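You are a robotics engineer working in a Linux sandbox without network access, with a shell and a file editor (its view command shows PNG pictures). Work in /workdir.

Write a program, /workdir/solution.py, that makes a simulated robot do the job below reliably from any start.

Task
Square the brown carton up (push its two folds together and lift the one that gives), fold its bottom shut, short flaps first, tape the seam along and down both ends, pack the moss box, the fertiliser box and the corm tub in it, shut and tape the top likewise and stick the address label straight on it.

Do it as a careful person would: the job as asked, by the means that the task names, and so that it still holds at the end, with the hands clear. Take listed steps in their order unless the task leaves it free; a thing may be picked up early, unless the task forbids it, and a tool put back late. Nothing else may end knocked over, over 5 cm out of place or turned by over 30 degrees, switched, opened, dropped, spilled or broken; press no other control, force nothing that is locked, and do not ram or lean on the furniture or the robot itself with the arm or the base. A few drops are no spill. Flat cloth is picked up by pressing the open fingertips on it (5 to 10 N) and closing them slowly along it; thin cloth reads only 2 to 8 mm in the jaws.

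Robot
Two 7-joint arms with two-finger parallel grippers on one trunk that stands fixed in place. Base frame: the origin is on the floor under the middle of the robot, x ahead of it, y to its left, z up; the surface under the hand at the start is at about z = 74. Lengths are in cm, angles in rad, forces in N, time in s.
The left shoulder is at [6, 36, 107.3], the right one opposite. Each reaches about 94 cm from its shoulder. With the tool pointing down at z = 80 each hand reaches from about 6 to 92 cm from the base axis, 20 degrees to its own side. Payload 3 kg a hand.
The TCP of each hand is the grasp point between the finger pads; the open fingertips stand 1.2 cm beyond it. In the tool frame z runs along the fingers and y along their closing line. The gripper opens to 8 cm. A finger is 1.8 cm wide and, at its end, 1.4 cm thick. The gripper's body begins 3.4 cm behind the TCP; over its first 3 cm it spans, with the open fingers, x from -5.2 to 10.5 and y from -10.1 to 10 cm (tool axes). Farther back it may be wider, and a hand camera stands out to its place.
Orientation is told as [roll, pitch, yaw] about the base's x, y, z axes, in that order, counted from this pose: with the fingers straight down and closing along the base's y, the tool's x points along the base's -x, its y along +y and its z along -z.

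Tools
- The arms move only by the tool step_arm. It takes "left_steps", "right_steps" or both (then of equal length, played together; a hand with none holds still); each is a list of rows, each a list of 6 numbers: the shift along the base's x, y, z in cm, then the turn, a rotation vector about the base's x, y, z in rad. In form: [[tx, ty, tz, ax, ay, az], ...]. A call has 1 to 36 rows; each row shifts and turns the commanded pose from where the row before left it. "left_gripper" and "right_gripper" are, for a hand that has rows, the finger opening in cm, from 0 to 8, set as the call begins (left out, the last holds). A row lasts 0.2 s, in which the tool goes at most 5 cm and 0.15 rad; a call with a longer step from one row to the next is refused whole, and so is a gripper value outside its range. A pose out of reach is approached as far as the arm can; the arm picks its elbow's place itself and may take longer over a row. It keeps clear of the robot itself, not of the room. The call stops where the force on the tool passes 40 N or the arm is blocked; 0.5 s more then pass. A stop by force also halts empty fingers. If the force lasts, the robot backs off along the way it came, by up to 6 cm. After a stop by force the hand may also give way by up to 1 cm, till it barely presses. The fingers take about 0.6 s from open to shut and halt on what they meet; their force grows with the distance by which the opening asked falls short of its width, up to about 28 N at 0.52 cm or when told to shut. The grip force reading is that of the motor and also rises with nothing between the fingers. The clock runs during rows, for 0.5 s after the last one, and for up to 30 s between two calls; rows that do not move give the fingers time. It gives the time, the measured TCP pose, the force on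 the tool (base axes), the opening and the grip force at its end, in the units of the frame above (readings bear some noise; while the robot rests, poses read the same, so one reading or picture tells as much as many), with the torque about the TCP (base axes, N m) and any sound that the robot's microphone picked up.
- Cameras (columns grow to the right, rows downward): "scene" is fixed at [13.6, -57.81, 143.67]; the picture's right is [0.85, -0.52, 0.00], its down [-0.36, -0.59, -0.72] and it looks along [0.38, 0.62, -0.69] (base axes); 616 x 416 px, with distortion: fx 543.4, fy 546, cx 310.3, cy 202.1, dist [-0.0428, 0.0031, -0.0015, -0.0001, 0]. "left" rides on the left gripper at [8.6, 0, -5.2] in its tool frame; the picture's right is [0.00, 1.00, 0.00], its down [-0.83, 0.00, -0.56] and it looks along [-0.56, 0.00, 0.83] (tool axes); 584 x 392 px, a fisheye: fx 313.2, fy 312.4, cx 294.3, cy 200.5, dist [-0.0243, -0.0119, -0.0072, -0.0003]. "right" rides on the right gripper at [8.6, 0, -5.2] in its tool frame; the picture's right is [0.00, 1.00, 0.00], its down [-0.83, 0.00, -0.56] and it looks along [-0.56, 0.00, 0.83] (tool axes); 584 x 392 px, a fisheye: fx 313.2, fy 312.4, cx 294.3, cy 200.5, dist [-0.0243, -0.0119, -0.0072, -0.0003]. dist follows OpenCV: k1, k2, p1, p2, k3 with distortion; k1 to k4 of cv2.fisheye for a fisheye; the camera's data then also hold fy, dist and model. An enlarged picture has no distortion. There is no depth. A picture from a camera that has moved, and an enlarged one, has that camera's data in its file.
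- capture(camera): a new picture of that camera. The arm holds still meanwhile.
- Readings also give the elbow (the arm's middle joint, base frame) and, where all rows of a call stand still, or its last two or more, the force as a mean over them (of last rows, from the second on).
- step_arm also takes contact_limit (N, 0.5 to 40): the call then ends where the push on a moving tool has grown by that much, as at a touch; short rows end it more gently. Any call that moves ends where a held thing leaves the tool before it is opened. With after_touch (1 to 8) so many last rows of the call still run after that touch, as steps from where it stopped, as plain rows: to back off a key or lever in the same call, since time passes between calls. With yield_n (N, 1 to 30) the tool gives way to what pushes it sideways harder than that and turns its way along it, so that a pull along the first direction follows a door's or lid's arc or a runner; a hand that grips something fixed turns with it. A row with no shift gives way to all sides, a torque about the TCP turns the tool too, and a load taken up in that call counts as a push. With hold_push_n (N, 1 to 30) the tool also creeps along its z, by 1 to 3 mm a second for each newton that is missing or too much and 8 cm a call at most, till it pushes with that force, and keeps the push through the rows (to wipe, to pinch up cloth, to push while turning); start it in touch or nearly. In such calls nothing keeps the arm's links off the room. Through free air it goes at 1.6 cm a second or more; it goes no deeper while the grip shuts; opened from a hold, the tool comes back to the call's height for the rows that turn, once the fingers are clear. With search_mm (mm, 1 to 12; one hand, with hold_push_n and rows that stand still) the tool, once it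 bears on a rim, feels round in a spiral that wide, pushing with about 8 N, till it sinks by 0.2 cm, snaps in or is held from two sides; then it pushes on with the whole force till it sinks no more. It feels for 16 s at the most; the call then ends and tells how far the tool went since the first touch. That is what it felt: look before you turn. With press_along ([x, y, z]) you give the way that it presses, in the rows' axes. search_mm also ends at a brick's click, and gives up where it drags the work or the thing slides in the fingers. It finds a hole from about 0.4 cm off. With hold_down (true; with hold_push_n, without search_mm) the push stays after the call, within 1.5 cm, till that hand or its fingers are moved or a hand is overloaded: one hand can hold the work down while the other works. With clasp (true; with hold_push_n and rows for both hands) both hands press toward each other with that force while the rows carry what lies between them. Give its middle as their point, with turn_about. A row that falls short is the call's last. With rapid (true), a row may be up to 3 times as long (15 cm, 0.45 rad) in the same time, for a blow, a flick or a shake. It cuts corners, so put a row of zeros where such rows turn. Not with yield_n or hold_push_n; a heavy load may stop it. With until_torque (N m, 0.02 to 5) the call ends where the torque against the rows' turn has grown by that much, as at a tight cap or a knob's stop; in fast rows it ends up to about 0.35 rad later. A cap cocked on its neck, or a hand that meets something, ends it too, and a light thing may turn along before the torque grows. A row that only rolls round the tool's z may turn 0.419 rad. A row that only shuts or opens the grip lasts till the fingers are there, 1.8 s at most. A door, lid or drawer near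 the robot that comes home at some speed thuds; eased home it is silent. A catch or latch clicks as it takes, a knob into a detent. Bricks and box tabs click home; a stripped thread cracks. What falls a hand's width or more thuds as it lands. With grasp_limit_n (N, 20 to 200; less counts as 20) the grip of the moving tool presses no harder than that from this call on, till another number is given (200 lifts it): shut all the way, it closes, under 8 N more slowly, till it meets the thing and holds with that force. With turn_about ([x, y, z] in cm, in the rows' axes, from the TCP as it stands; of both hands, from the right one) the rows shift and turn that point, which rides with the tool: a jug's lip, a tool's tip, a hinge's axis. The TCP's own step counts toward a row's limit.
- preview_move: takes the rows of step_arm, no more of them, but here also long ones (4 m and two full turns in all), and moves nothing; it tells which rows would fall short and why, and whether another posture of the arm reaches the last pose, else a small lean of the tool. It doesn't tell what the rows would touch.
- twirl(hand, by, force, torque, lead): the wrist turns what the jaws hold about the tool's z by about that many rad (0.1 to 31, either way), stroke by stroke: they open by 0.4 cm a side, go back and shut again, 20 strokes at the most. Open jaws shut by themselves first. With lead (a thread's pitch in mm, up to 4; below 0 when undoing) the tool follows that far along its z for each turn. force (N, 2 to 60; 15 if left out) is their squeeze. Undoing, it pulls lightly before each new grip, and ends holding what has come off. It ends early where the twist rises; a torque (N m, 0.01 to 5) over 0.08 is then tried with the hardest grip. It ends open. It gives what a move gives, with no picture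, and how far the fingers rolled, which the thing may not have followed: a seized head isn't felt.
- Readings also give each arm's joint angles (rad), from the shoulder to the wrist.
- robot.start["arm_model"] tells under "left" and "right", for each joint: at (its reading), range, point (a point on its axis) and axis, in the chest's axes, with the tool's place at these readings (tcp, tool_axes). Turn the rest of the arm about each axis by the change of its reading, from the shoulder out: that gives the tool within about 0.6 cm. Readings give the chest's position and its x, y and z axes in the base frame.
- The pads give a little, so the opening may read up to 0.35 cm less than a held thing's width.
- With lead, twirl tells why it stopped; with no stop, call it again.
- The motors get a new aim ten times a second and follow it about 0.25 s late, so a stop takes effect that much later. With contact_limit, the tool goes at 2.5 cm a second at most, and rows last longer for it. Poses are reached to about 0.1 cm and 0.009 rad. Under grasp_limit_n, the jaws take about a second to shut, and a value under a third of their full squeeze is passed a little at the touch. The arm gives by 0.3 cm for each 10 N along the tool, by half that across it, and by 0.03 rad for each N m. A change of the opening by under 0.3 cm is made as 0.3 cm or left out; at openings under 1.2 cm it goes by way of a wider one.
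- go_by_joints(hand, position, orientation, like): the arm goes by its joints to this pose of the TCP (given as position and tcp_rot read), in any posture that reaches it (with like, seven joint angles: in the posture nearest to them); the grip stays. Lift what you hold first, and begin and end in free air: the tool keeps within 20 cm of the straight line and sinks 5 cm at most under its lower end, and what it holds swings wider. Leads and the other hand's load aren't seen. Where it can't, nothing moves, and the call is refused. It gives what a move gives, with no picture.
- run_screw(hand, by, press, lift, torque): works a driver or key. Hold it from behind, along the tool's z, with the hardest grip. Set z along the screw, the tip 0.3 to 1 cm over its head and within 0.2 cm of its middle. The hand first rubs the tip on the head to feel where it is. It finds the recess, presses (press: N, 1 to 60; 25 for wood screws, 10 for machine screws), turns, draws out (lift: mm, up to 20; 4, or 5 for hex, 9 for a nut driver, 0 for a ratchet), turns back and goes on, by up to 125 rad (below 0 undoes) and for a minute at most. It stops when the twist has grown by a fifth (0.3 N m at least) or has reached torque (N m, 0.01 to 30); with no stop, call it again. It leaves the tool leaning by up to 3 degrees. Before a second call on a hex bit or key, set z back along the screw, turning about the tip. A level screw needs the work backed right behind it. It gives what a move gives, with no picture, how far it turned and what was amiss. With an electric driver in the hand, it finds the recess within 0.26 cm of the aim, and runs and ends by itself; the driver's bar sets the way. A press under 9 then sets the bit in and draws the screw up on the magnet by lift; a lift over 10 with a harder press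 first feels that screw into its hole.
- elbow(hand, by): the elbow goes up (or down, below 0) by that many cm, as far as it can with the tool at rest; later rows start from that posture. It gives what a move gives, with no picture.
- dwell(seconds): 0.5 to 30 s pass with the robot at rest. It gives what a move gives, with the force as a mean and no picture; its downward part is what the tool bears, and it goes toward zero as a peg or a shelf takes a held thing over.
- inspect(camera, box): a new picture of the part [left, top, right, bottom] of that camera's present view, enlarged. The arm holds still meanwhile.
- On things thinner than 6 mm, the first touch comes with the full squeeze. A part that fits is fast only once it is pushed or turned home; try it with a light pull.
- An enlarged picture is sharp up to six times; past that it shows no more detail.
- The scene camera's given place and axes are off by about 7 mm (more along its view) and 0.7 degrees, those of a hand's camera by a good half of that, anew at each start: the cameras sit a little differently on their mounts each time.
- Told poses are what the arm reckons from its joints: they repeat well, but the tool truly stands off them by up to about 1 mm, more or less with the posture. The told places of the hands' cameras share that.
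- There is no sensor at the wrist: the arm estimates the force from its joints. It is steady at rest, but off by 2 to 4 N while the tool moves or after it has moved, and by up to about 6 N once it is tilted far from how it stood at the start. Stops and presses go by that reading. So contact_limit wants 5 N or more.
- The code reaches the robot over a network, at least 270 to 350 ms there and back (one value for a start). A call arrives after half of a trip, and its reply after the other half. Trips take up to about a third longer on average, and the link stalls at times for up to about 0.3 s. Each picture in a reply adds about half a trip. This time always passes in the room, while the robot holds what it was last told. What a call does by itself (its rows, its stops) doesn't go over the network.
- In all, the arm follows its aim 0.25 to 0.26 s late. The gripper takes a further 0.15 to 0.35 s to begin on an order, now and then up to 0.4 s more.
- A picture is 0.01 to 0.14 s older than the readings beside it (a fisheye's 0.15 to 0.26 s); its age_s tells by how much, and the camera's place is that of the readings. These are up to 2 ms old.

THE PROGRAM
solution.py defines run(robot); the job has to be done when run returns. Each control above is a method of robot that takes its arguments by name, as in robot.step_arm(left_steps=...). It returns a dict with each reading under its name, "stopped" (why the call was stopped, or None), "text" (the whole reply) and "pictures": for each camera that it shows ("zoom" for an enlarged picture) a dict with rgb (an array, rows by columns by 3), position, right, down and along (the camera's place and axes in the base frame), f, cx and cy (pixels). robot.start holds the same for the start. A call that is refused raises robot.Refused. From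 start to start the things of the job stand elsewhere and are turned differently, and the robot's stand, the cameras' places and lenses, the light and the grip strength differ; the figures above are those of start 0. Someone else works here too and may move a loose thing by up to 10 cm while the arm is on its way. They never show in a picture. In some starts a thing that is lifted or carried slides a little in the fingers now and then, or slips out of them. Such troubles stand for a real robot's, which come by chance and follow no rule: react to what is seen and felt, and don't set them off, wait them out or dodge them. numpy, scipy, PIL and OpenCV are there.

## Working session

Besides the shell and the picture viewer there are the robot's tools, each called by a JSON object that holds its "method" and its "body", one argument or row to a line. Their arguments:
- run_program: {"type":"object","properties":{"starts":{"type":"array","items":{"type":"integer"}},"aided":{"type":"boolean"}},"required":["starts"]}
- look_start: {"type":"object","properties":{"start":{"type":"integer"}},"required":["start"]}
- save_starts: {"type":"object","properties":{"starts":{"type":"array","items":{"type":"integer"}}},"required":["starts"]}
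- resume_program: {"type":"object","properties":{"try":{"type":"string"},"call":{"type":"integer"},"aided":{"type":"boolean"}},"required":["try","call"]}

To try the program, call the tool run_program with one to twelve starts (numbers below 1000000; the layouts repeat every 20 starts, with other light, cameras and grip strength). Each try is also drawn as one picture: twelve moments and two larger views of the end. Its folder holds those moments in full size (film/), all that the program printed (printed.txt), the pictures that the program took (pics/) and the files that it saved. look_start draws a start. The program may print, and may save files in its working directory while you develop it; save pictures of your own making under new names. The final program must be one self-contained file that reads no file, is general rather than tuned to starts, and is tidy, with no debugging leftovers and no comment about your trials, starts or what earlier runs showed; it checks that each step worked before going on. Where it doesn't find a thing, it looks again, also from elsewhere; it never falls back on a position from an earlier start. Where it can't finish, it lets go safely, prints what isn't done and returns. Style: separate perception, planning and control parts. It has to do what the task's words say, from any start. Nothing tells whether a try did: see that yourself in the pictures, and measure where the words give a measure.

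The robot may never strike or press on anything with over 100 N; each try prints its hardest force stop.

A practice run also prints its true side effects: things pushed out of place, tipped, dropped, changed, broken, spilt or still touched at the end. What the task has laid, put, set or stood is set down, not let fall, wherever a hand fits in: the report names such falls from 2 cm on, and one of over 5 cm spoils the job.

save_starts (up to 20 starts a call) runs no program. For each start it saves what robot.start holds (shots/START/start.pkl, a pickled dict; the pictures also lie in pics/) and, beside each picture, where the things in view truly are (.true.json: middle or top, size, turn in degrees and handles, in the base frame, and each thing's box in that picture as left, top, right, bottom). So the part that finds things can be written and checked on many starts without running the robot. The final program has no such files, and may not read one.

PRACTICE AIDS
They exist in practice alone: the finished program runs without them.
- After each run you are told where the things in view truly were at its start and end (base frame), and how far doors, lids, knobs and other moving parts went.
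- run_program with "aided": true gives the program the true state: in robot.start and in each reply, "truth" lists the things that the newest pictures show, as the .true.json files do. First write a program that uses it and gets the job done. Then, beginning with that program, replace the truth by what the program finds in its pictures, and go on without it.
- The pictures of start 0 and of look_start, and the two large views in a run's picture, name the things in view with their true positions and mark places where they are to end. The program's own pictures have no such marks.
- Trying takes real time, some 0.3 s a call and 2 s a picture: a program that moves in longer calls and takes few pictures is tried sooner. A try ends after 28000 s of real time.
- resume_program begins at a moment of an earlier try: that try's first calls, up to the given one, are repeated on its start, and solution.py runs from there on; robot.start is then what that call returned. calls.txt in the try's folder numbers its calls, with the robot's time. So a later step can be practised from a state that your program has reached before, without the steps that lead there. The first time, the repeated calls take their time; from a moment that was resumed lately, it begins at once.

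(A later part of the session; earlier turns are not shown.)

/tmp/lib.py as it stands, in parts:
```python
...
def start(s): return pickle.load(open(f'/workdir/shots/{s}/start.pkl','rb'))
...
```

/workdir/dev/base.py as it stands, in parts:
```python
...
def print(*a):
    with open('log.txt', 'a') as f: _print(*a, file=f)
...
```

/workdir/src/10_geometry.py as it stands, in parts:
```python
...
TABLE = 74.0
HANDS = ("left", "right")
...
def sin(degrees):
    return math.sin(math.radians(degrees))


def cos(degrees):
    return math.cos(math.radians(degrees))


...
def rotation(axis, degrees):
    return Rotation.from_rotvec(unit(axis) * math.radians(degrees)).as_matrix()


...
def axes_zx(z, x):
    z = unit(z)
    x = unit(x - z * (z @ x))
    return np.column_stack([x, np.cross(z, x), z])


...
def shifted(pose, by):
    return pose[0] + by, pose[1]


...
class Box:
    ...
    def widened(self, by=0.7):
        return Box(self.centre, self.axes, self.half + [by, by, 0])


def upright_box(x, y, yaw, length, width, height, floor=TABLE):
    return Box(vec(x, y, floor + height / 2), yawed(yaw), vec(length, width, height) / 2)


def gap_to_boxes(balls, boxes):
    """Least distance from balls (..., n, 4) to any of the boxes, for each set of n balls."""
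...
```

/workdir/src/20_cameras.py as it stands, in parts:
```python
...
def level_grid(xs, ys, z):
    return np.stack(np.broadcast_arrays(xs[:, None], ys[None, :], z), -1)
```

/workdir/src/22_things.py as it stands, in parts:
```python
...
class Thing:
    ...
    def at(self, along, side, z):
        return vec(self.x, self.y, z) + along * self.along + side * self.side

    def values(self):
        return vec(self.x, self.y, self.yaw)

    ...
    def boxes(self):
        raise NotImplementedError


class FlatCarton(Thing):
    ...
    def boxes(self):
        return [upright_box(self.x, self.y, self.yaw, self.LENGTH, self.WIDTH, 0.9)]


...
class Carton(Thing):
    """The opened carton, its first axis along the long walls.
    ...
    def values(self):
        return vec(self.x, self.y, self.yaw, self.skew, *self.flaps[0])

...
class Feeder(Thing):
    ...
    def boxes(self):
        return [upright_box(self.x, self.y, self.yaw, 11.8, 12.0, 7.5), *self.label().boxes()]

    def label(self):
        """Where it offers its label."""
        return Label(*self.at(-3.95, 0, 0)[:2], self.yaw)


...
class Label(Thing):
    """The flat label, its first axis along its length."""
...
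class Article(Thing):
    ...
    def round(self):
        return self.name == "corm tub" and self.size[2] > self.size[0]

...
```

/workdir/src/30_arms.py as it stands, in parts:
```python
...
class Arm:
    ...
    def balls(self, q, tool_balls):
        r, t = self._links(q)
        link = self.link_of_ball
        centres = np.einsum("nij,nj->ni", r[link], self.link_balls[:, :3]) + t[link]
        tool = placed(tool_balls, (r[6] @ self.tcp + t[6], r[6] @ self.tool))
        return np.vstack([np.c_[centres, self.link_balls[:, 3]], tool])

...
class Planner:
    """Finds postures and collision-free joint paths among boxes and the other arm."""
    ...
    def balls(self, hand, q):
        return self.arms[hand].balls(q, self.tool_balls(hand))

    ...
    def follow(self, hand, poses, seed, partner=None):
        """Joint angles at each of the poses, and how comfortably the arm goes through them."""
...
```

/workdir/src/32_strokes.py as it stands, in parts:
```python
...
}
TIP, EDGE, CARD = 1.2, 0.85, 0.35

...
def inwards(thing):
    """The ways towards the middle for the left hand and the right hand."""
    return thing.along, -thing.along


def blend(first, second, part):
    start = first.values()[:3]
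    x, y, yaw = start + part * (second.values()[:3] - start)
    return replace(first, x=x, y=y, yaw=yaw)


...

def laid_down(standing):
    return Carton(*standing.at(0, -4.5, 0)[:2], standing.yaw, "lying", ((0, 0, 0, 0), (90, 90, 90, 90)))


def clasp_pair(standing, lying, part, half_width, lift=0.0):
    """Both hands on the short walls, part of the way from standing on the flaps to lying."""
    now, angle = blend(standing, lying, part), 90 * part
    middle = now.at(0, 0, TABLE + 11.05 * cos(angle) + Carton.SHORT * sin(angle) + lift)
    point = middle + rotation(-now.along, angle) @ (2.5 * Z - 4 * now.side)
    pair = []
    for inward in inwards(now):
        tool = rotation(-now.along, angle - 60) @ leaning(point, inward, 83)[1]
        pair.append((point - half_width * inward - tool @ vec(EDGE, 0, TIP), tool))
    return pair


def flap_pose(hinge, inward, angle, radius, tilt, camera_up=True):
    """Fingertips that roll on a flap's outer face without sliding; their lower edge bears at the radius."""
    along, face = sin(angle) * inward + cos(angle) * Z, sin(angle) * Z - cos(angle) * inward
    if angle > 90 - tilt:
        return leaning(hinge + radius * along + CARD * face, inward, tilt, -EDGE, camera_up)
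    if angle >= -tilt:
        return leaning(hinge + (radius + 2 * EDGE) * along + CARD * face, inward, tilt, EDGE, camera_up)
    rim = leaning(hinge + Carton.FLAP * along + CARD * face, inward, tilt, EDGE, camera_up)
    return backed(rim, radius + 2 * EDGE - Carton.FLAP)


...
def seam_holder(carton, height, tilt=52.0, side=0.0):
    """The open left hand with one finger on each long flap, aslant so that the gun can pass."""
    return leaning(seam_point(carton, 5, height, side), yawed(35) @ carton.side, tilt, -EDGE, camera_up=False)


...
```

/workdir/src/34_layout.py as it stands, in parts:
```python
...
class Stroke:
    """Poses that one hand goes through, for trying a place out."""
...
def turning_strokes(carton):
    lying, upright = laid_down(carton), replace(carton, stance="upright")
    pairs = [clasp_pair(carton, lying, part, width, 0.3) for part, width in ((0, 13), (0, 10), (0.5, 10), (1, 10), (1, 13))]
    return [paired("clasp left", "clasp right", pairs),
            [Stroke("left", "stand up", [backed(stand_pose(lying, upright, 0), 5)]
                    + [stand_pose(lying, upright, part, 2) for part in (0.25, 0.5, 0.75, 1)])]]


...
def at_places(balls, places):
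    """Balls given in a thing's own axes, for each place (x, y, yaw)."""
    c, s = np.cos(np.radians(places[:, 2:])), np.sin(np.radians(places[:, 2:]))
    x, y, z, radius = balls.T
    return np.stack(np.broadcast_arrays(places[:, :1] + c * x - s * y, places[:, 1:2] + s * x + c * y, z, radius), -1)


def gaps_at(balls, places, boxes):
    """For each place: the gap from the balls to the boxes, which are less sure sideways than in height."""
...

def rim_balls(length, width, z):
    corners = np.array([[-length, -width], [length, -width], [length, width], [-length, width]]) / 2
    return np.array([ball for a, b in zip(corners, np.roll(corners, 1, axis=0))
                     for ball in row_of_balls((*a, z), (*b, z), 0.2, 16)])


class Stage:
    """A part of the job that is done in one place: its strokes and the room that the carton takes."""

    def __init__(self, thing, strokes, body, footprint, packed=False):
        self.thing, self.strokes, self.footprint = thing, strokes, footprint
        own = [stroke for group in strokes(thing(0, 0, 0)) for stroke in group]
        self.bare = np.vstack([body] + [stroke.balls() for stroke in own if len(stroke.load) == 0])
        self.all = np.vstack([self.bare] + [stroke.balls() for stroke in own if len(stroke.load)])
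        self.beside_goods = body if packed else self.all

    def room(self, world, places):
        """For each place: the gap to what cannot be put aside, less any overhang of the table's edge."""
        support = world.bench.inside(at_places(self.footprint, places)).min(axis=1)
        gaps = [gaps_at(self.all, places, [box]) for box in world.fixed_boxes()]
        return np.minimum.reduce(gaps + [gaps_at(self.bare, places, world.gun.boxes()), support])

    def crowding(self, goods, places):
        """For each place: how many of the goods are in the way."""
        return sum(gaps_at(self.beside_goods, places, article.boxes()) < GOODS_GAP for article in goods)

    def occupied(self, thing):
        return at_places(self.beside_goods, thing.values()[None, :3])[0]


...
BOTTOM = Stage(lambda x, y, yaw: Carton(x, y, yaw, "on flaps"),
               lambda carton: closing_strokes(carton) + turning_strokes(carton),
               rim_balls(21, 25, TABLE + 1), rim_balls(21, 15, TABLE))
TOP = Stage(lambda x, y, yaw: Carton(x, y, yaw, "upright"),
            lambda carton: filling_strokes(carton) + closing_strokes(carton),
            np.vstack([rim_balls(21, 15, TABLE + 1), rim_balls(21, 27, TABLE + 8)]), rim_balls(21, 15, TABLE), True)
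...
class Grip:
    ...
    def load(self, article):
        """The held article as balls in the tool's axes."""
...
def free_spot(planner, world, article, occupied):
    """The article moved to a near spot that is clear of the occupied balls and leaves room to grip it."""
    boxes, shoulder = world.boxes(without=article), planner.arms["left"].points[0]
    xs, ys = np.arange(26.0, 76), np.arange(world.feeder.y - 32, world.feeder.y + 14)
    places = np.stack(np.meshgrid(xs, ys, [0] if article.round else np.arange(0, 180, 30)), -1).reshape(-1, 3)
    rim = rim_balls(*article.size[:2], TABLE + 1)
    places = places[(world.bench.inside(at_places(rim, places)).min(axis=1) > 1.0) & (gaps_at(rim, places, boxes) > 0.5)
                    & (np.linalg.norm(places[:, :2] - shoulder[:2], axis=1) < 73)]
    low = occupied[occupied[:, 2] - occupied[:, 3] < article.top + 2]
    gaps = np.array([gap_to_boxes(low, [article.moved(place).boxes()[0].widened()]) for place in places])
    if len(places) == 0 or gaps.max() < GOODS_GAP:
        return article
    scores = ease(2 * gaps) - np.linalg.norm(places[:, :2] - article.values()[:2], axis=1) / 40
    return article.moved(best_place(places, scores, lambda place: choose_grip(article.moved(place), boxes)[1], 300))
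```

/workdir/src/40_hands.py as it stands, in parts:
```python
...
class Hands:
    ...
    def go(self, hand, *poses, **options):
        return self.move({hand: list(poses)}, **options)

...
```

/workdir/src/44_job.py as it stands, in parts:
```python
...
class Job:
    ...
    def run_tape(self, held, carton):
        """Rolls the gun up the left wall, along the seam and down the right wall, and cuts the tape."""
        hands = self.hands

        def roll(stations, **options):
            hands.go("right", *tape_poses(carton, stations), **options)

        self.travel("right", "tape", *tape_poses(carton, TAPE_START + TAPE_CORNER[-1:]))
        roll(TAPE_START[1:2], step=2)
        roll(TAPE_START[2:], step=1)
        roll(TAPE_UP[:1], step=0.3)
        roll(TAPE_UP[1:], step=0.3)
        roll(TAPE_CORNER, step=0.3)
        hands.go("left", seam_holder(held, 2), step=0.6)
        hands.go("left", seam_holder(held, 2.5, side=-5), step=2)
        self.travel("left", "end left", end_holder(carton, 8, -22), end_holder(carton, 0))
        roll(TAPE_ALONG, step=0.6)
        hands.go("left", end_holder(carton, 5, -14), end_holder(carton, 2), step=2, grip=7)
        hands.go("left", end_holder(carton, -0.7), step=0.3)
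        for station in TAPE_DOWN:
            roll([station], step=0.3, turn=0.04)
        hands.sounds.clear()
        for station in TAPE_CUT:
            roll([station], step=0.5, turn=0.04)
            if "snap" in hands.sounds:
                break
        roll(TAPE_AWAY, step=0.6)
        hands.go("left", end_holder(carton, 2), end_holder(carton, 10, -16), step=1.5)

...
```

View /tmp/a.png

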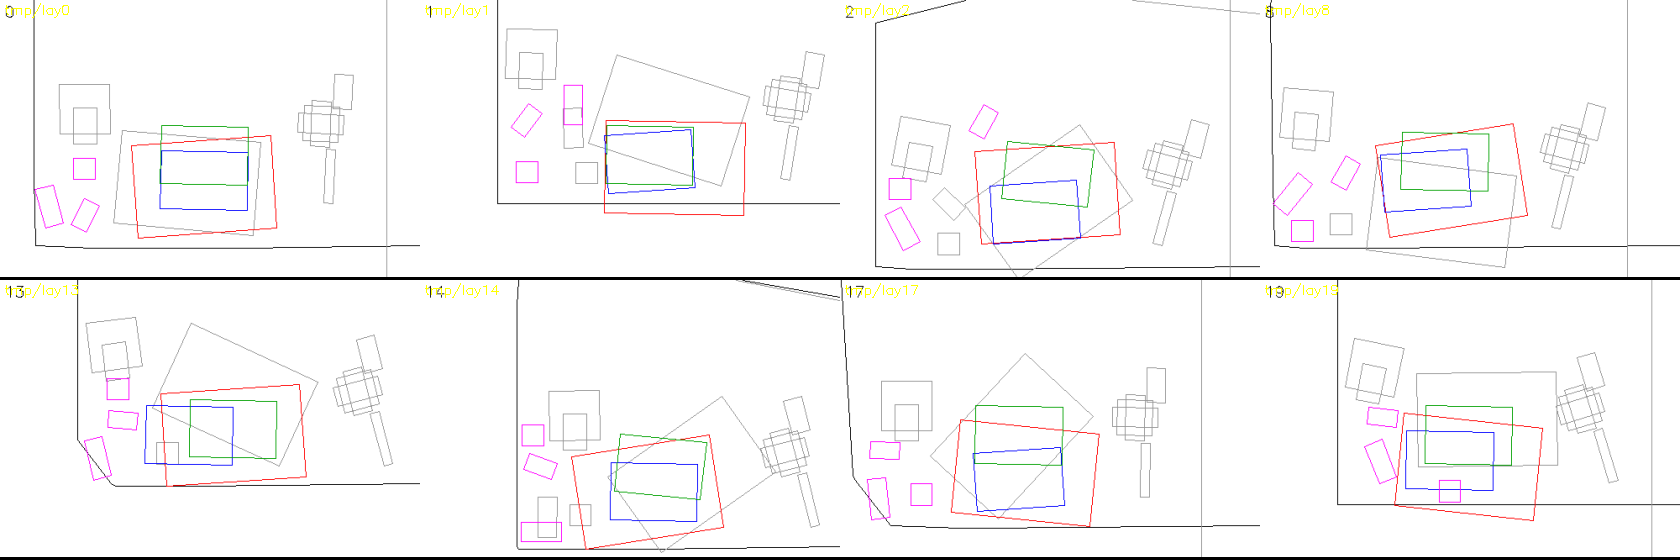

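```bash
cd /workdir; cat > /tmp/t.py <<'E'
exec(open('/tmp/lib.py').read())
for s,pl in ((2,(44,-15,-91)),(14,(45,-27,-91)),(17,(48,-10,-91)),(19,(51,-17,-91)),(13,(52,-23,-91))):
    W=pickle.load(open(f'/tmp/w{s}.pkl','rb')); print(s,'gun',W.gun.values(),'feeder',W.feeder.values(),'nb edge %.1f'%(W.bench.surroundings[1].centre[1]+30))
    obs=dict(leaf=W.bench.surroundings[:1],nb=W.bench.surroundings[1:],feed=W.feeder.boxes(),gun=W.gun.boxes())
    for nm,st in (('B',BOTTOM),('T',TOP)):
      o=nm
      for g in st.strokes(st.thing(*pl)):
        for k in g:
            for on,b in obs.items():
                if on=='gun' and len(k.load): continue
                gs=[float(gap_to_boxes(Stroke(k.hand,'',[p],k.load).balls(),[x.widened() for x in b])) for p in k.poses]
                if min(gs)<2.5: o+=' | %s/%s %s'%(k.posture,on,np.round(gs,1))
      print(o)
E
python3 /tmp/t.py
```

```text
2 gun [ 44.84 -42.92 -15.  ] feeder [ 53.31  15.75 -10.5 ] nb edge -57.9
B | clasp left/feed [ 3.3  3.7  7.1  0.2 -0.5] | clasp right/nb [1.7 4.7 4.7 4.6 1.6] | clasp right/gun [ 1.5  3.9  7.3 -0.  -1. ]
T | tape/leaf [14.8 10.4  6.6  4.6  2.4]
14 gun [ 43.55 -53.72  14.44] feeder [55.75 -1.88  0.75] nb edge -68.7
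B | clasp left/feed [ 2.8  3.3  5.7 -2.8 -2.8] | clasp right/nb [0.5 3.5 3.5 3.4 0.4] | clasp right/gun [ 1.2  2.   6.2 -1.1 -1.1]
T | tape/leaf [13.3  7.8  3.7  1.6 -0.6] | tape/nb [22.5 10.1  4.6  2.1  1.3]
17 gun [ 51.49 -36.1   -0.94] feeder [58.   19.06 -0.38] nb edge -51.1
B | clasp left/feed [ 3.6  4.   6.8  0.2 -2.7] | clasp right/nb [-0.1  2.9  2.9  2.8 -0.2] | clasp right/gun [ 1.9  4.4  7.5 -0.8 -1.1]
T | tape/nb [21.9  9.5  4.1  1.6  0.7]
19 gun [ 53.99 -43.23  16.88] feeder [ 67.12   7.75 -11.25] nb edge -58.2
B | clasp left/feed [ 6.3  7.1  9.3  0.7 -0.9] | clasp right/nb [-0.   3.   3.   2.9 -0.1] | clasp right/gun [ 4.1  4.3  6.7 -1.  -1.1]
T | tape/nb [22.1  9.6  4.2  1.7  0.8]
13 gun [ 58.15 -52.03  14.62] feeder [72.53  7.88  7.31] nb edge -67.0
B | clasp right/gun [ 5.3  5.5  9.1  0.6 -0.7]
T
```

```bash
cd /workdir; python3 - <<'E'
p='src/32_strokes.py'; s=open(p).read()
a=s.index("def laid_down"); b=s.index("def flap_pose")
s=s[:a]+'''def laid_down(standing):
    return Carton(*standing.at(0, 2, 0)[:2], standing.yaw, "lying", ((0, 0, 0, 0), (90, 90, 90, 90)))


def clasp_pair(standing, lying, part, half_width, lift=0.0):
    """The sides of both hands' shut fingertips on the short walls, part of the way from standing to lying."""
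    now, angle = blend(standing, lying, part), 90 * part
    middle = now.at(0, 0, TABLE + 11.05 * cos(angle) + Carton.SHORT * sin(angle) + lift)
    point = middle + rotation(-now.along, angle) @ (2.5 * Z - 4 * now.side)
    pitch, pair = rotation(-now.along, angle - 65), []
    for inward in inwards(now):
        fingers, flank = sin(35) * inward - cos(35) * Z, cos(35) * inward + sin(35) * Z
        position = point - half_width * inward - pitch @ (TIP * fingers + FINGER * flank)
        pair.append((position, pitch @ axes_zx(fingers, now.side)))
    return pair


'''+s[b:]
s=s.replace("TIP, EDGE, CARD = 1.2, 0.85, 0.35","TIP, EDGE, FINGER, CARD = 1.2, 0.85, 1.4, 0.35")
open(p,'w').write(s)
p='src/22_things.py'; s=open(p).read()
s=s.replace('''        return [upright_box(self.x, self.y, self.yaw, 11.8, 12.0, 7.5), *self.label().boxes()]''','''        label = self.label()
        return [upright_box(self.x, self.y, self.yaw, 11.8, 12.0, 7.5),
                upright_box(label.x, label.y, self.yaw, Label.LENGTH, Label.WIDTH, 7.5)]''')
open(p,'w').write(s)
p='src/34_layout.py'; s=open(p).read()
a=s.index("def rim_balls"); b=s.index("class Stage")
s=s[:a]+'''def slab_balls(length, width, z):
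    """Points that cover a level rectangle."""
    xs, ys = [np.linspace(-size / 2, size / 2, int(size / 2.5) + 2) for size in (length, width)]
    points = level_grid(xs, ys, z).reshape(-1, 3)
    return np.c_[points, np.zeros(len(points))]


'''+s[b:]
s=s.replace("rim_balls","slab_balls").replace("rim = slab","foot = slab").replace("at_places(rim,","at_places(foot,").replace("gaps_at(rim,","gaps_at(foot,")
s=s.replace("((0, 13), (0, 10), (0.5, 10), (1, 10), (1, 13))","((0, 12.5), (0.25, 10), (0.5, 10), (0.75, 10), (1, 12.5))")
open(p,'w').write(s)
p='src/44_job.py'; s=open(p).read()
s=s.replace('''        hands.go("left", seam_holder(held, 2.5, side=-5), step=2)''','''        hands.go("left", seam_holder(held, 2.5, side=-5), shifted(seam_holder(held, 6, side=-11), -13 * held.along), step=2)''')
open(p,'w').write(s)
E
cat > /tmp/t2.py <<'E'
exec(open('/tmp/lib.py').read())
P=Planner(start(16)); P.opening={h:0 for h in HANDS}
for pl in ((50,-18.5,-91),(46,-9,-88),(46,-27,-91)):
  g=turning_strokes(Carton(*pl,'on flaps'))[0]
  for s in g:
    arm=P.arms[s.hand]; res=[]
    for k in range(80):
        tr,m=P.follow(s.hand,s.poses,np.random.uniform(arm.low+.2,arm.high-.2))
        if tr and abs(tr[0][0])<1.5: res.append((m,tr))
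    res.sort(key=lambda r:-r[0]); seen=[]
    for m,tr in res:
        if all(np.abs(tr[0]-q).max()>1 for q in seen) and len(seen)<3: seen.append(tr[0]); print(pl,s.hand,'%.1f'%m,tr[0],tr[-1])
E
python3 /tmp/t2.py
```

```text
(50, -18.5, -91) right 0.1 [ 1.08 -1.64 -2.21  2.66 -2.53  0.14 -2.51] [ 1.8  -1.15 -1.88  2.12 -0.53  1.14 -2.69]
(46, -27, -91) right 0.8 [ 1.09 -1.19 -2.34  2.75 -1.83 -0.29 -3.17] [ 1.6  -1.09 -1.88  2.18 -0.52  1.22 -2.83]
```

```bash
cd /workdir && ls && wc -l src/* dev/*
```

```text
build
dev
last
lg
mk
mkr
pics
pv
runs
shots
solution.py
src
start0
   147 src/10_geometry.py
   182 src/20_cameras.py
   420 src/22_things.py
   241 src/30_arms.py
   230 src/32_strokes.py
   274 src/34_layout.py
   161 src/40_hands.py
   474 src/44_job.py
   117 dev/base.py
    32 dev/body.py
    50 dev/cam.py
    23 dev/e1.py
    24 dev/e2.py
    27 dev/e3.py
    30 dev/e4.py
    94 dev/fake.py
    82 dev/g.py
    47 dev/kin.py
    37 dev/lib.py
    57 dev/off.py
   227 dev/p1.py
    84 dev/plan.py
    15 dev/r1.py
    36 dev/r2.py
    43 dev/s1.py
    57 dev/s2.py
     1 dev/start16.py
    18 dev/t1.py
   117 dev/tail.py
    14 dev/tile.py
  3361 total
```

```bash
cd /workdir && cat src/10_geometry.py src/30_arms.py
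```

```text
"""Make up a carton, pack it, tape it shut and label it with a two-armed robot.

The file has four parts: geometry, perception, planning and control.
Lengths are in cm and angles in degrees unless a name says otherwise.
A pose is a pair (position, rotation matrix) in the base frame.
"""
import math
from dataclasses import dataclass, field, replace
from functools import partial

import cv2
import numpy as np
from scipy.optimize import least_squares
from scipy.spatial.transform import Rotation

# ======================================================================================
# Geometry
# ======================================================================================

X, Y, Z = np.eye(3)
TABLE = 74.0
HANDS = ("left", "right")
TOOL_DOWN = np.diag([-1.0, 1.0, -1.0])
LENS = np.array([8.6, 0.0, -5.2])
LENS_AXES = np.array([[0.0, -0.8272, -0.562], [1.0, 0.0, 0.0], [0.0, -0.562, 0.8272]])


class Trouble(Exception):
    """A step could not be done as planned."""


class NoWay(Trouble):
    """No safe way to a pose was found; nothing has moved."""


def vec(*values):
    return np.array(values, float)


def unit(v):
    return np.asarray(v, float) / np.linalg.norm(v)


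def sin(degrees):
    return math.sin(math.radians(degrees))


def cos(degrees):
    return math.cos(math.radians(degrees))


def wrap(degrees, period=360.0):
    return (degrees + period / 2) % period - period / 2


def heading(degrees):
    return vec(cos(degrees), sin(degrees), 0.0)


def across(direction):
    """The level direction a quarter turn to the left of the given one."""
    return vec(-direction[1], direction[0], 0.0)


def rotation(axis, degrees):
    return Rotation.from_rotvec(unit(axis) * math.radians(degrees)).as_matrix()


def yawed(degrees):
    c, s = cos(degrees), sin(degrees)
    return np.array([[c, -s, 0.0], [s, c, 0.0], [0.0, 0.0, 1.0]])


def turn_between(first, second):
    """Rotation vector (rad) that takes the first orientation to the second."""
    return Rotation.from_matrix(second @ first.T).as_rotvec()


def squared_up(matrix):
    u, _, vt = np.linalg.svd(matrix)
    return u @ vt


def axes_zx(z, x):
    z = unit(z)
    x = unit(x - z * (z @ x))
    return np.column_stack([x, np.cross(z, x), z])


def axes_zy(z, y):
    z = unit(z)
    y = unit(y - z * (z @ y))
    return np.column_stack([np.cross(y, z), y, z])


def shifted(pose, by):
    return pose[0] + by, pose[1]


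def backed(pose, distance):
    """The pose drawn back along its fingers."""
    return pose[0] - distance * pose[1][:, 2], pose[1]


def other(hand):
    return "right" if hand == "left" else "left"


CORNERS = np.array([[i, j, k] for i in (-1, 1) for j in (-1, 1) for k in (-1, 1)], float)


@dataclass
class Box:
    centre: np.ndarray
    axes: np.ndarray
    half: np.ndarray

    def corners(self):
        return self.centre + (CORNERS * self.half) @ self.axes.T

    def widened(self, by=0.7):
        return Box(self.centre, self.axes, self.half + [by, by, 0])


def upright_box(x, y, yaw, length, width, height, floor=TABLE):
    return Box(vec(x, y, floor + height / 2), yawed(yaw), vec(length, width, height) / 2)


def gap_to_boxes(balls, boxes):
    """Least distance from balls (..., n, 4) to any of the boxes, for each set of n balls."""
    least = np.full(balls.shape[:-2], 99.0)
    for box in boxes:
        over = np.abs((balls[..., :3] - box.centre) @ box.axes) - box.half
        distance = np.linalg.norm(np.maximum(over, 0), axis=-1) + np.minimum(over.max(axis=-1), 0)
        least = np.minimum(least, (distance - balls[..., 3]).min(axis=-1))
    return least


def gap_between(first, second):
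    distance = np.linalg.norm(first[:, None, :3] - second[None, :, :3], axis=2)
    return float((distance - first[:, None, 3] - second[None, :, 3]).min())


def row_of_balls(start, end, radius, count):
    return [np.r_[p, radius] for p in np.linspace(np.asarray(start, float), np.asarray(end, float), count)]


# ======================================================================================
# Planning: the arms
# ======================================================================================

PALM_BALLS = np.array(
    row_of_balls((0, -8.2, -5.6), (0, 8.2, -5.6), 2.1, 9)
    + row_of_balls((0, -7.1, -8), (0, 7.1, -8), 3.1, 7)
    + row_of_balls((0, 0, -21.7), (0, 0, -13.7), 4.8, 3)
    + [[9.3, 0, -6.3, 2.3], [5.5, 0, -7.5, 1.2], [-3.5, 0, -7.4, 2.6]])


def finger_balls(opening):
    return np.array([ball for side in (-1, 1) for ball in (
        [0, side * (opening / 2 + 0.7), 0.2, 1.1], [0, side * (opening / 2 + 2.0), -2.2, 1.5])])


def placed(balls, pose):
    return np.c_[pose[0] + balls[:, :3] @ pose[1].T, balls[:, 3]]


class Arm:
    """Kinematics and outline (as balls) of one arm, from the joint axes that the robot reports."""

    def __init__(self, model, chest, chest_axes):
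        frame = np.array(chest_axes, float).T
        self.zero = np.array(model["at"])
        self.low, self.high = np.array(model["range"]).T
        self.points = np.array(model["point"]) @ frame.T + chest
        self.axes = np.array([unit(frame @ axis) for axis in model["axis"]])
        self.tcp = frame @ np.array(model["tcp"]) + chest
        self.tool = squared_up(frame @ np.array(model["tool_axes"]).T)
        self.cross = np.array([[[0, -z, y], [z, 0, -x], [-y, x, 0]] for x, y, z in self.axes])
        self.cross2 = self.cross @ self.cross
        shoulder, elbow, wrist, pitch = self.points[0], self.points[3], self.points[4], self.axes[5]
        fore = self.axes[4] * np.sign(self.axes[4] @ (wrist - elbow))
        links = [
            (1, row_of_balls(shoulder, self.points[2], 6, 6)),
            (2, row_of_balls(elbow - 5 * self.axes[3], elbow + 5 * self.axes[3], 6, 3)),
            (3, row_of_balls(wrist - 38.4 * fore, wrist - 22.4 * fore, 5.8, 4)),
            (4, row_of_balls(wrist - 20 * fore + 4 * pitch, wrist + 8.5 * pitch, 3.8, 6)),
            (4, row_of_balls(wrist, wrist + 6 * pitch, 5.3, 2)),
            (5, row_of_balls(wrist, self.tcp - 20.7 * self.tool[:, 2], 5.2, 3))]
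        self.link_of_ball = np.array([link for link, balls in links for _ in balls])
        self.link_balls = np.array([ball for _, balls in links for ball in balls])
        self.pedestal = np.array(row_of_balls(shoulder - 28 * Z, shoulder, 8, 5))

    def _links(self, q):
        change = np.asarray(q) - self.zero
        turns = np.eye(3) + np.sin(change)[:, None, None] * self.cross
        turns += (1 - np.cos(change))[:, None, None] * self.cross2
        rotations, shifts = np.zeros((7, 3, 3)), np.zeros((7, 3))
        r, t = np.eye(3), np.zeros(3)
        for i in range(7):
            pivot = r @ self.points[i] + t
            r = r @ turns[i]
            t = pivot - r @ self.points[i]
            rotations[i], shifts[i] = r, t
        return rotations, shifts

    def pose(self, q):
        r, t = self._links(q)
        return r[6] @ self.tcp + t[6], r[6] @ self.tool

    def balls(self, q, tool_balls):
        r, t = self._links(q)
        link = self.link_of_ball
        centres = np.einsum("nij,nj->ni", r[link], self.link_balls[:, :3]) + t[link]
        tool = placed(tool_balls, (r[6] @ self.tcp + t[6], r[6] @ self.tool))
        return np.vstack([np.c_[centres, self.link_balls[:, 3]], tool])

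    def room(self, q):
        """How far the nearest joint is from its limit, in rad."""
        return float(np.minimum(q - self.low, self.high - q).min())

    def solve(self, pose, q, steps=40):
        """Joint angles near q for the pose, kept off the joint limits; None if there are none."""
        q = np.array(q, float)
        middle, half = (self.low + self.high) / 2, (self.high - self.low) / 2
        for step in range(steps + 1):
            r, t = self._links(q)
            tcp = r[6] @ self.tcp + t[6]
            error = np.r_[(pose[0] - tcp) / 30, turn_between(r[6] @ self.tool, pose[1])]
            if step == steps or (step > 3 and np.linalg.norm(error) < 1e-3):
                break
            axes = np.einsum("nij,nj->ni", r, self.axes)
            levers = tcp - np.einsum("nij,nj->ni", r, self.points) - t
            jacobian = np.vstack([np.cross(axes, levers).T / 30, axes.T])
            used = (q - middle) / half
            weighted = jacobian / (1 + 20 * used ** 8)
            inverse = weighted.T @ np.linalg.inv(weighted @ jacobian.T + 1e-4 * np.eye(6))
            drift = -0.08 * used ** 5 * (step < steps - 6)
            change = inverse @ (error - jacobian @ drift) + drift
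            q += change * min(1.0, 0.4 / (np.abs(change).max() + 1e-9))
            q = np.clip(q, self.low + 0.05, self.high - 0.05)
        return q if np.linalg.norm(error) < 0.005 else None


class Planner:
    """Finds postures and collision-free joint paths among boxes and the other arm."""

    def __init__(self, start):
        self.arms = {hand: Arm(start["arm_model"][hand], vec(*start["chest position"]), start["chest axes"])
                     for hand in HANDS}
        self.pedestals = np.vstack([arm.pedestal for arm in self.arms.values()])
        self.boxes = []
        self.load = {hand: np.zeros((0, 4)) for hand in HANDS}
        self.opening = {hand: 8.0 for hand in HANDS}
        self.random = np.random.default_rng(0)

    def tool_balls(self, hand):
        return np.vstack([PALM_BALLS, finger_balls(self.opening[hand]), self.load[hand]])

    def balls(self, hand, q):
        return self.arms[hand].balls(q, self.tool_balls(hand))

    def body_gap(self, balls, partner):
        """Spare distance of an arm from itself, the pedestals and the other arm."""
        gaps = [gap_between(balls[24:], balls[:9]) - 1, gap_between(balls[24:40], balls[9:17]),
                gap_between(balls[43:], balls[9:19]), gap_between(balls[12:], self.pedestals) - 2]
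        if partner is not None:
            gaps.append(gap_between(balls, partner) - 2)
        return min(gaps)

    def gap(self, hand, q, partner):
        balls = self.balls(hand, q)
        over_table = (balls[:, 2] - balls[:, 3]).min() - TABLE
        return min(self.body_gap(balls, partner), over_table, float(gap_to_boxes(balls[9:], self.boxes)))

    def follow(self, hand, poses, seed, partner=None):
        """Joint angles at each of the poses, and how comfortably the arm goes through them."""
        arm, track, merit = self.arms[hand], [], 9.0
        for pose in poses:
            q = arm.solve(pose, track[-1] if track else seed)
            if q is None or (track and np.abs(q - track[-1]).max() > 1.3):
                return None, -99.0
            balls = self.balls(hand, q)
            around = float(gap_to_boxes(balls[9:24], self.boxes))
            over_table = (balls[:24, 2] - balls[:24, 3]).min() - TABLE
            merit = min(merit, 12 * arm.room(q) - 1, self.body_gap(balls, None), around - 1, over_table - 1)
            if partner is not None:
                merit = min(merit, max(gap_between(balls, partner) - 2, 0.0 if track else -99.0))
            track.append(q)
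        return track, merit

    def postures(self, hand, poses, seeds, partner):
        """Postures for starting on the poses, the best first; the given seeds are preferred."""
        arm, found = self.arms[hand], []
        for rank in range(len(seeds) + 24):
            if rank < len(seeds):
                seed, bonus = seeds[rank], 1.0
            else:
                seed, bonus = seeds[0] + self.random.normal(0, 0.15 + 0.04 * rank, 7), 0.0
            track, merit = self.follow(hand, poses, np.clip(seed, arm.low + 0.1, arm.high - 0.1), partner)
            if merit > -2:
                found.append((min(merit, 2.0) + bonus - 0.5 * np.linalg.norm(track[0] - seeds[0]), rank, track[0]))
                if merit > 2:
                    break
        return [q for _, _, q in sorted(found, key=lambda item: item[:2], reverse=True)]

    def route(self, hand, start, goal, partner, margin):
        """Corners of a joint path that keeps the margin wherever its two ends allow it."""
        arm = self.arms[hand]
        start_gap, goal_gap = self.gap(hand, start, partner), self.gap(hand, goal, partner)

        def free(a, b):
            count = int(np.abs(b - a).max() / 0.06) + 2
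            for k in self.random.permutation(count):
                q = a + (b - a) * k / (count - 1)
                needed = min(margin, start_gap - 0.3 + 4 * np.abs(q - start).max(),
                             goal_gap - 0.3 + 4 * np.abs(q - goal).max())
                if self.gap(hand, q, partner) < needed:
                    return False
            return True

        if free(start, goal):
            return [start, goal]
        vias = [start + (goal - start) * self.random.uniform(0, 1)
                + self.random.normal(0, self.random.uniform(0.1, 0.8), 7) for _ in range(400)]
        vias = [np.clip(q, arm.low + 0.2, arm.high - 0.2) for q in vias]
        raised = [arm.solve(shifted(arm.pose(q), up * Z), q) for q in (start, goal) for up in (6, 12, 20)]
        vias += [q for q in raised if q is not None]
        vias.sort(key=lambda q: np.linalg.norm(q - start) + np.linalg.norm(q - goal))
        heads, tails = [], []
        for q in vias:
            if self.gap(hand, q, partner) < margin:
                continue
            from_start, to_goal = free(start, q), free(q, goal)
            if from_start and to_goal:
                return [start, q, goal]
            if from_start:
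                heads.append(q)
                for tail in tails[:5]:
                    if free(q, tail):
                        return [start, q, tail, goal]
            if to_goal:
                tails.append(q)
                for head in heads[:5]:
                    if free(head, q):
                        return [start, head, q, goal]
        return None

    def way(self, hand, start, poses, seeds, partner):
        """Joint angles to go through to the first pose, in a posture that suits the poses after it too."""
        for goal in self.postures(hand, poses, seeds, partner)[:3]:
            for margin in (4.0, 2.0) if self.gap(hand, goal, partner) > -0.5 else ():
                corners = self.route(hand, start, goal, partner, margin)
                if corners:
                    return [q for a, b in zip(corners, corners[1:]) for q in self.legs(hand, a, b)]
        raise NoWay("no way found for the %s arm" % hand)

    def legs(self, hand, start, goal):
        """Splits a straight joint move into legs on which the tool stays near its chord."""
        track = np.array([self.arms[hand].pose(q)[0] for q in np.linspace(start, goal, 9)])
        swing = np.linalg.norm(track - np.linspace(track[0], track[-1], 9), axis=1).max()
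        if swing < 12 and track[:, 2].min() > min(track[0, 2], track[-1, 2]) - 3:
            return [goal]
        middle = (start + goal) / 2
        return self.legs(hand, start, middle) + self.legs(hand, middle, goal)


def view_pose(eye, target, down):
    """Tool pose that puts the hand's camera at the eye, looking at the target."""
    tool = squared_up(axes_zy(target - eye, down) @ LENS_AXES.T)
    return eye - tool @ LENS, tool


def viewpoint(target, azimuth, elevation, distance):
    """Tool pose from which the camera looks along the azimuth and down at the target."""
    eye = target + distance * (sin(elevation) * Z - cos(elevation) * heading(azimuth))
    return view_pose(eye, target, heading(azimuth) + 0.3 * Z)


def survey_viewpoints(hand):
    """Five views of this hand's half of the bench; the last is the farthest out of the other hand's way."""
    views = [((50, 7, 116), (48, 10, 74), -30), ((42, 14, 112), (66, 4, 76), 25), ((60, 18, 114), (52, 10, 74), 70),
             ((58, 30, 112), (62, 4, 74), -70), ((36, 28, 118), (42, 24, 74), 0)]
    sign = 1 if hand == "left" else -1
    return [view_pose(vec(*eye) * [1, sign, 1] - 10 * Y, vec(*target) * [1, sign, 1] - 10 * Y, heading(sign * yaw))
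            for eye, target, yaw in views]
```

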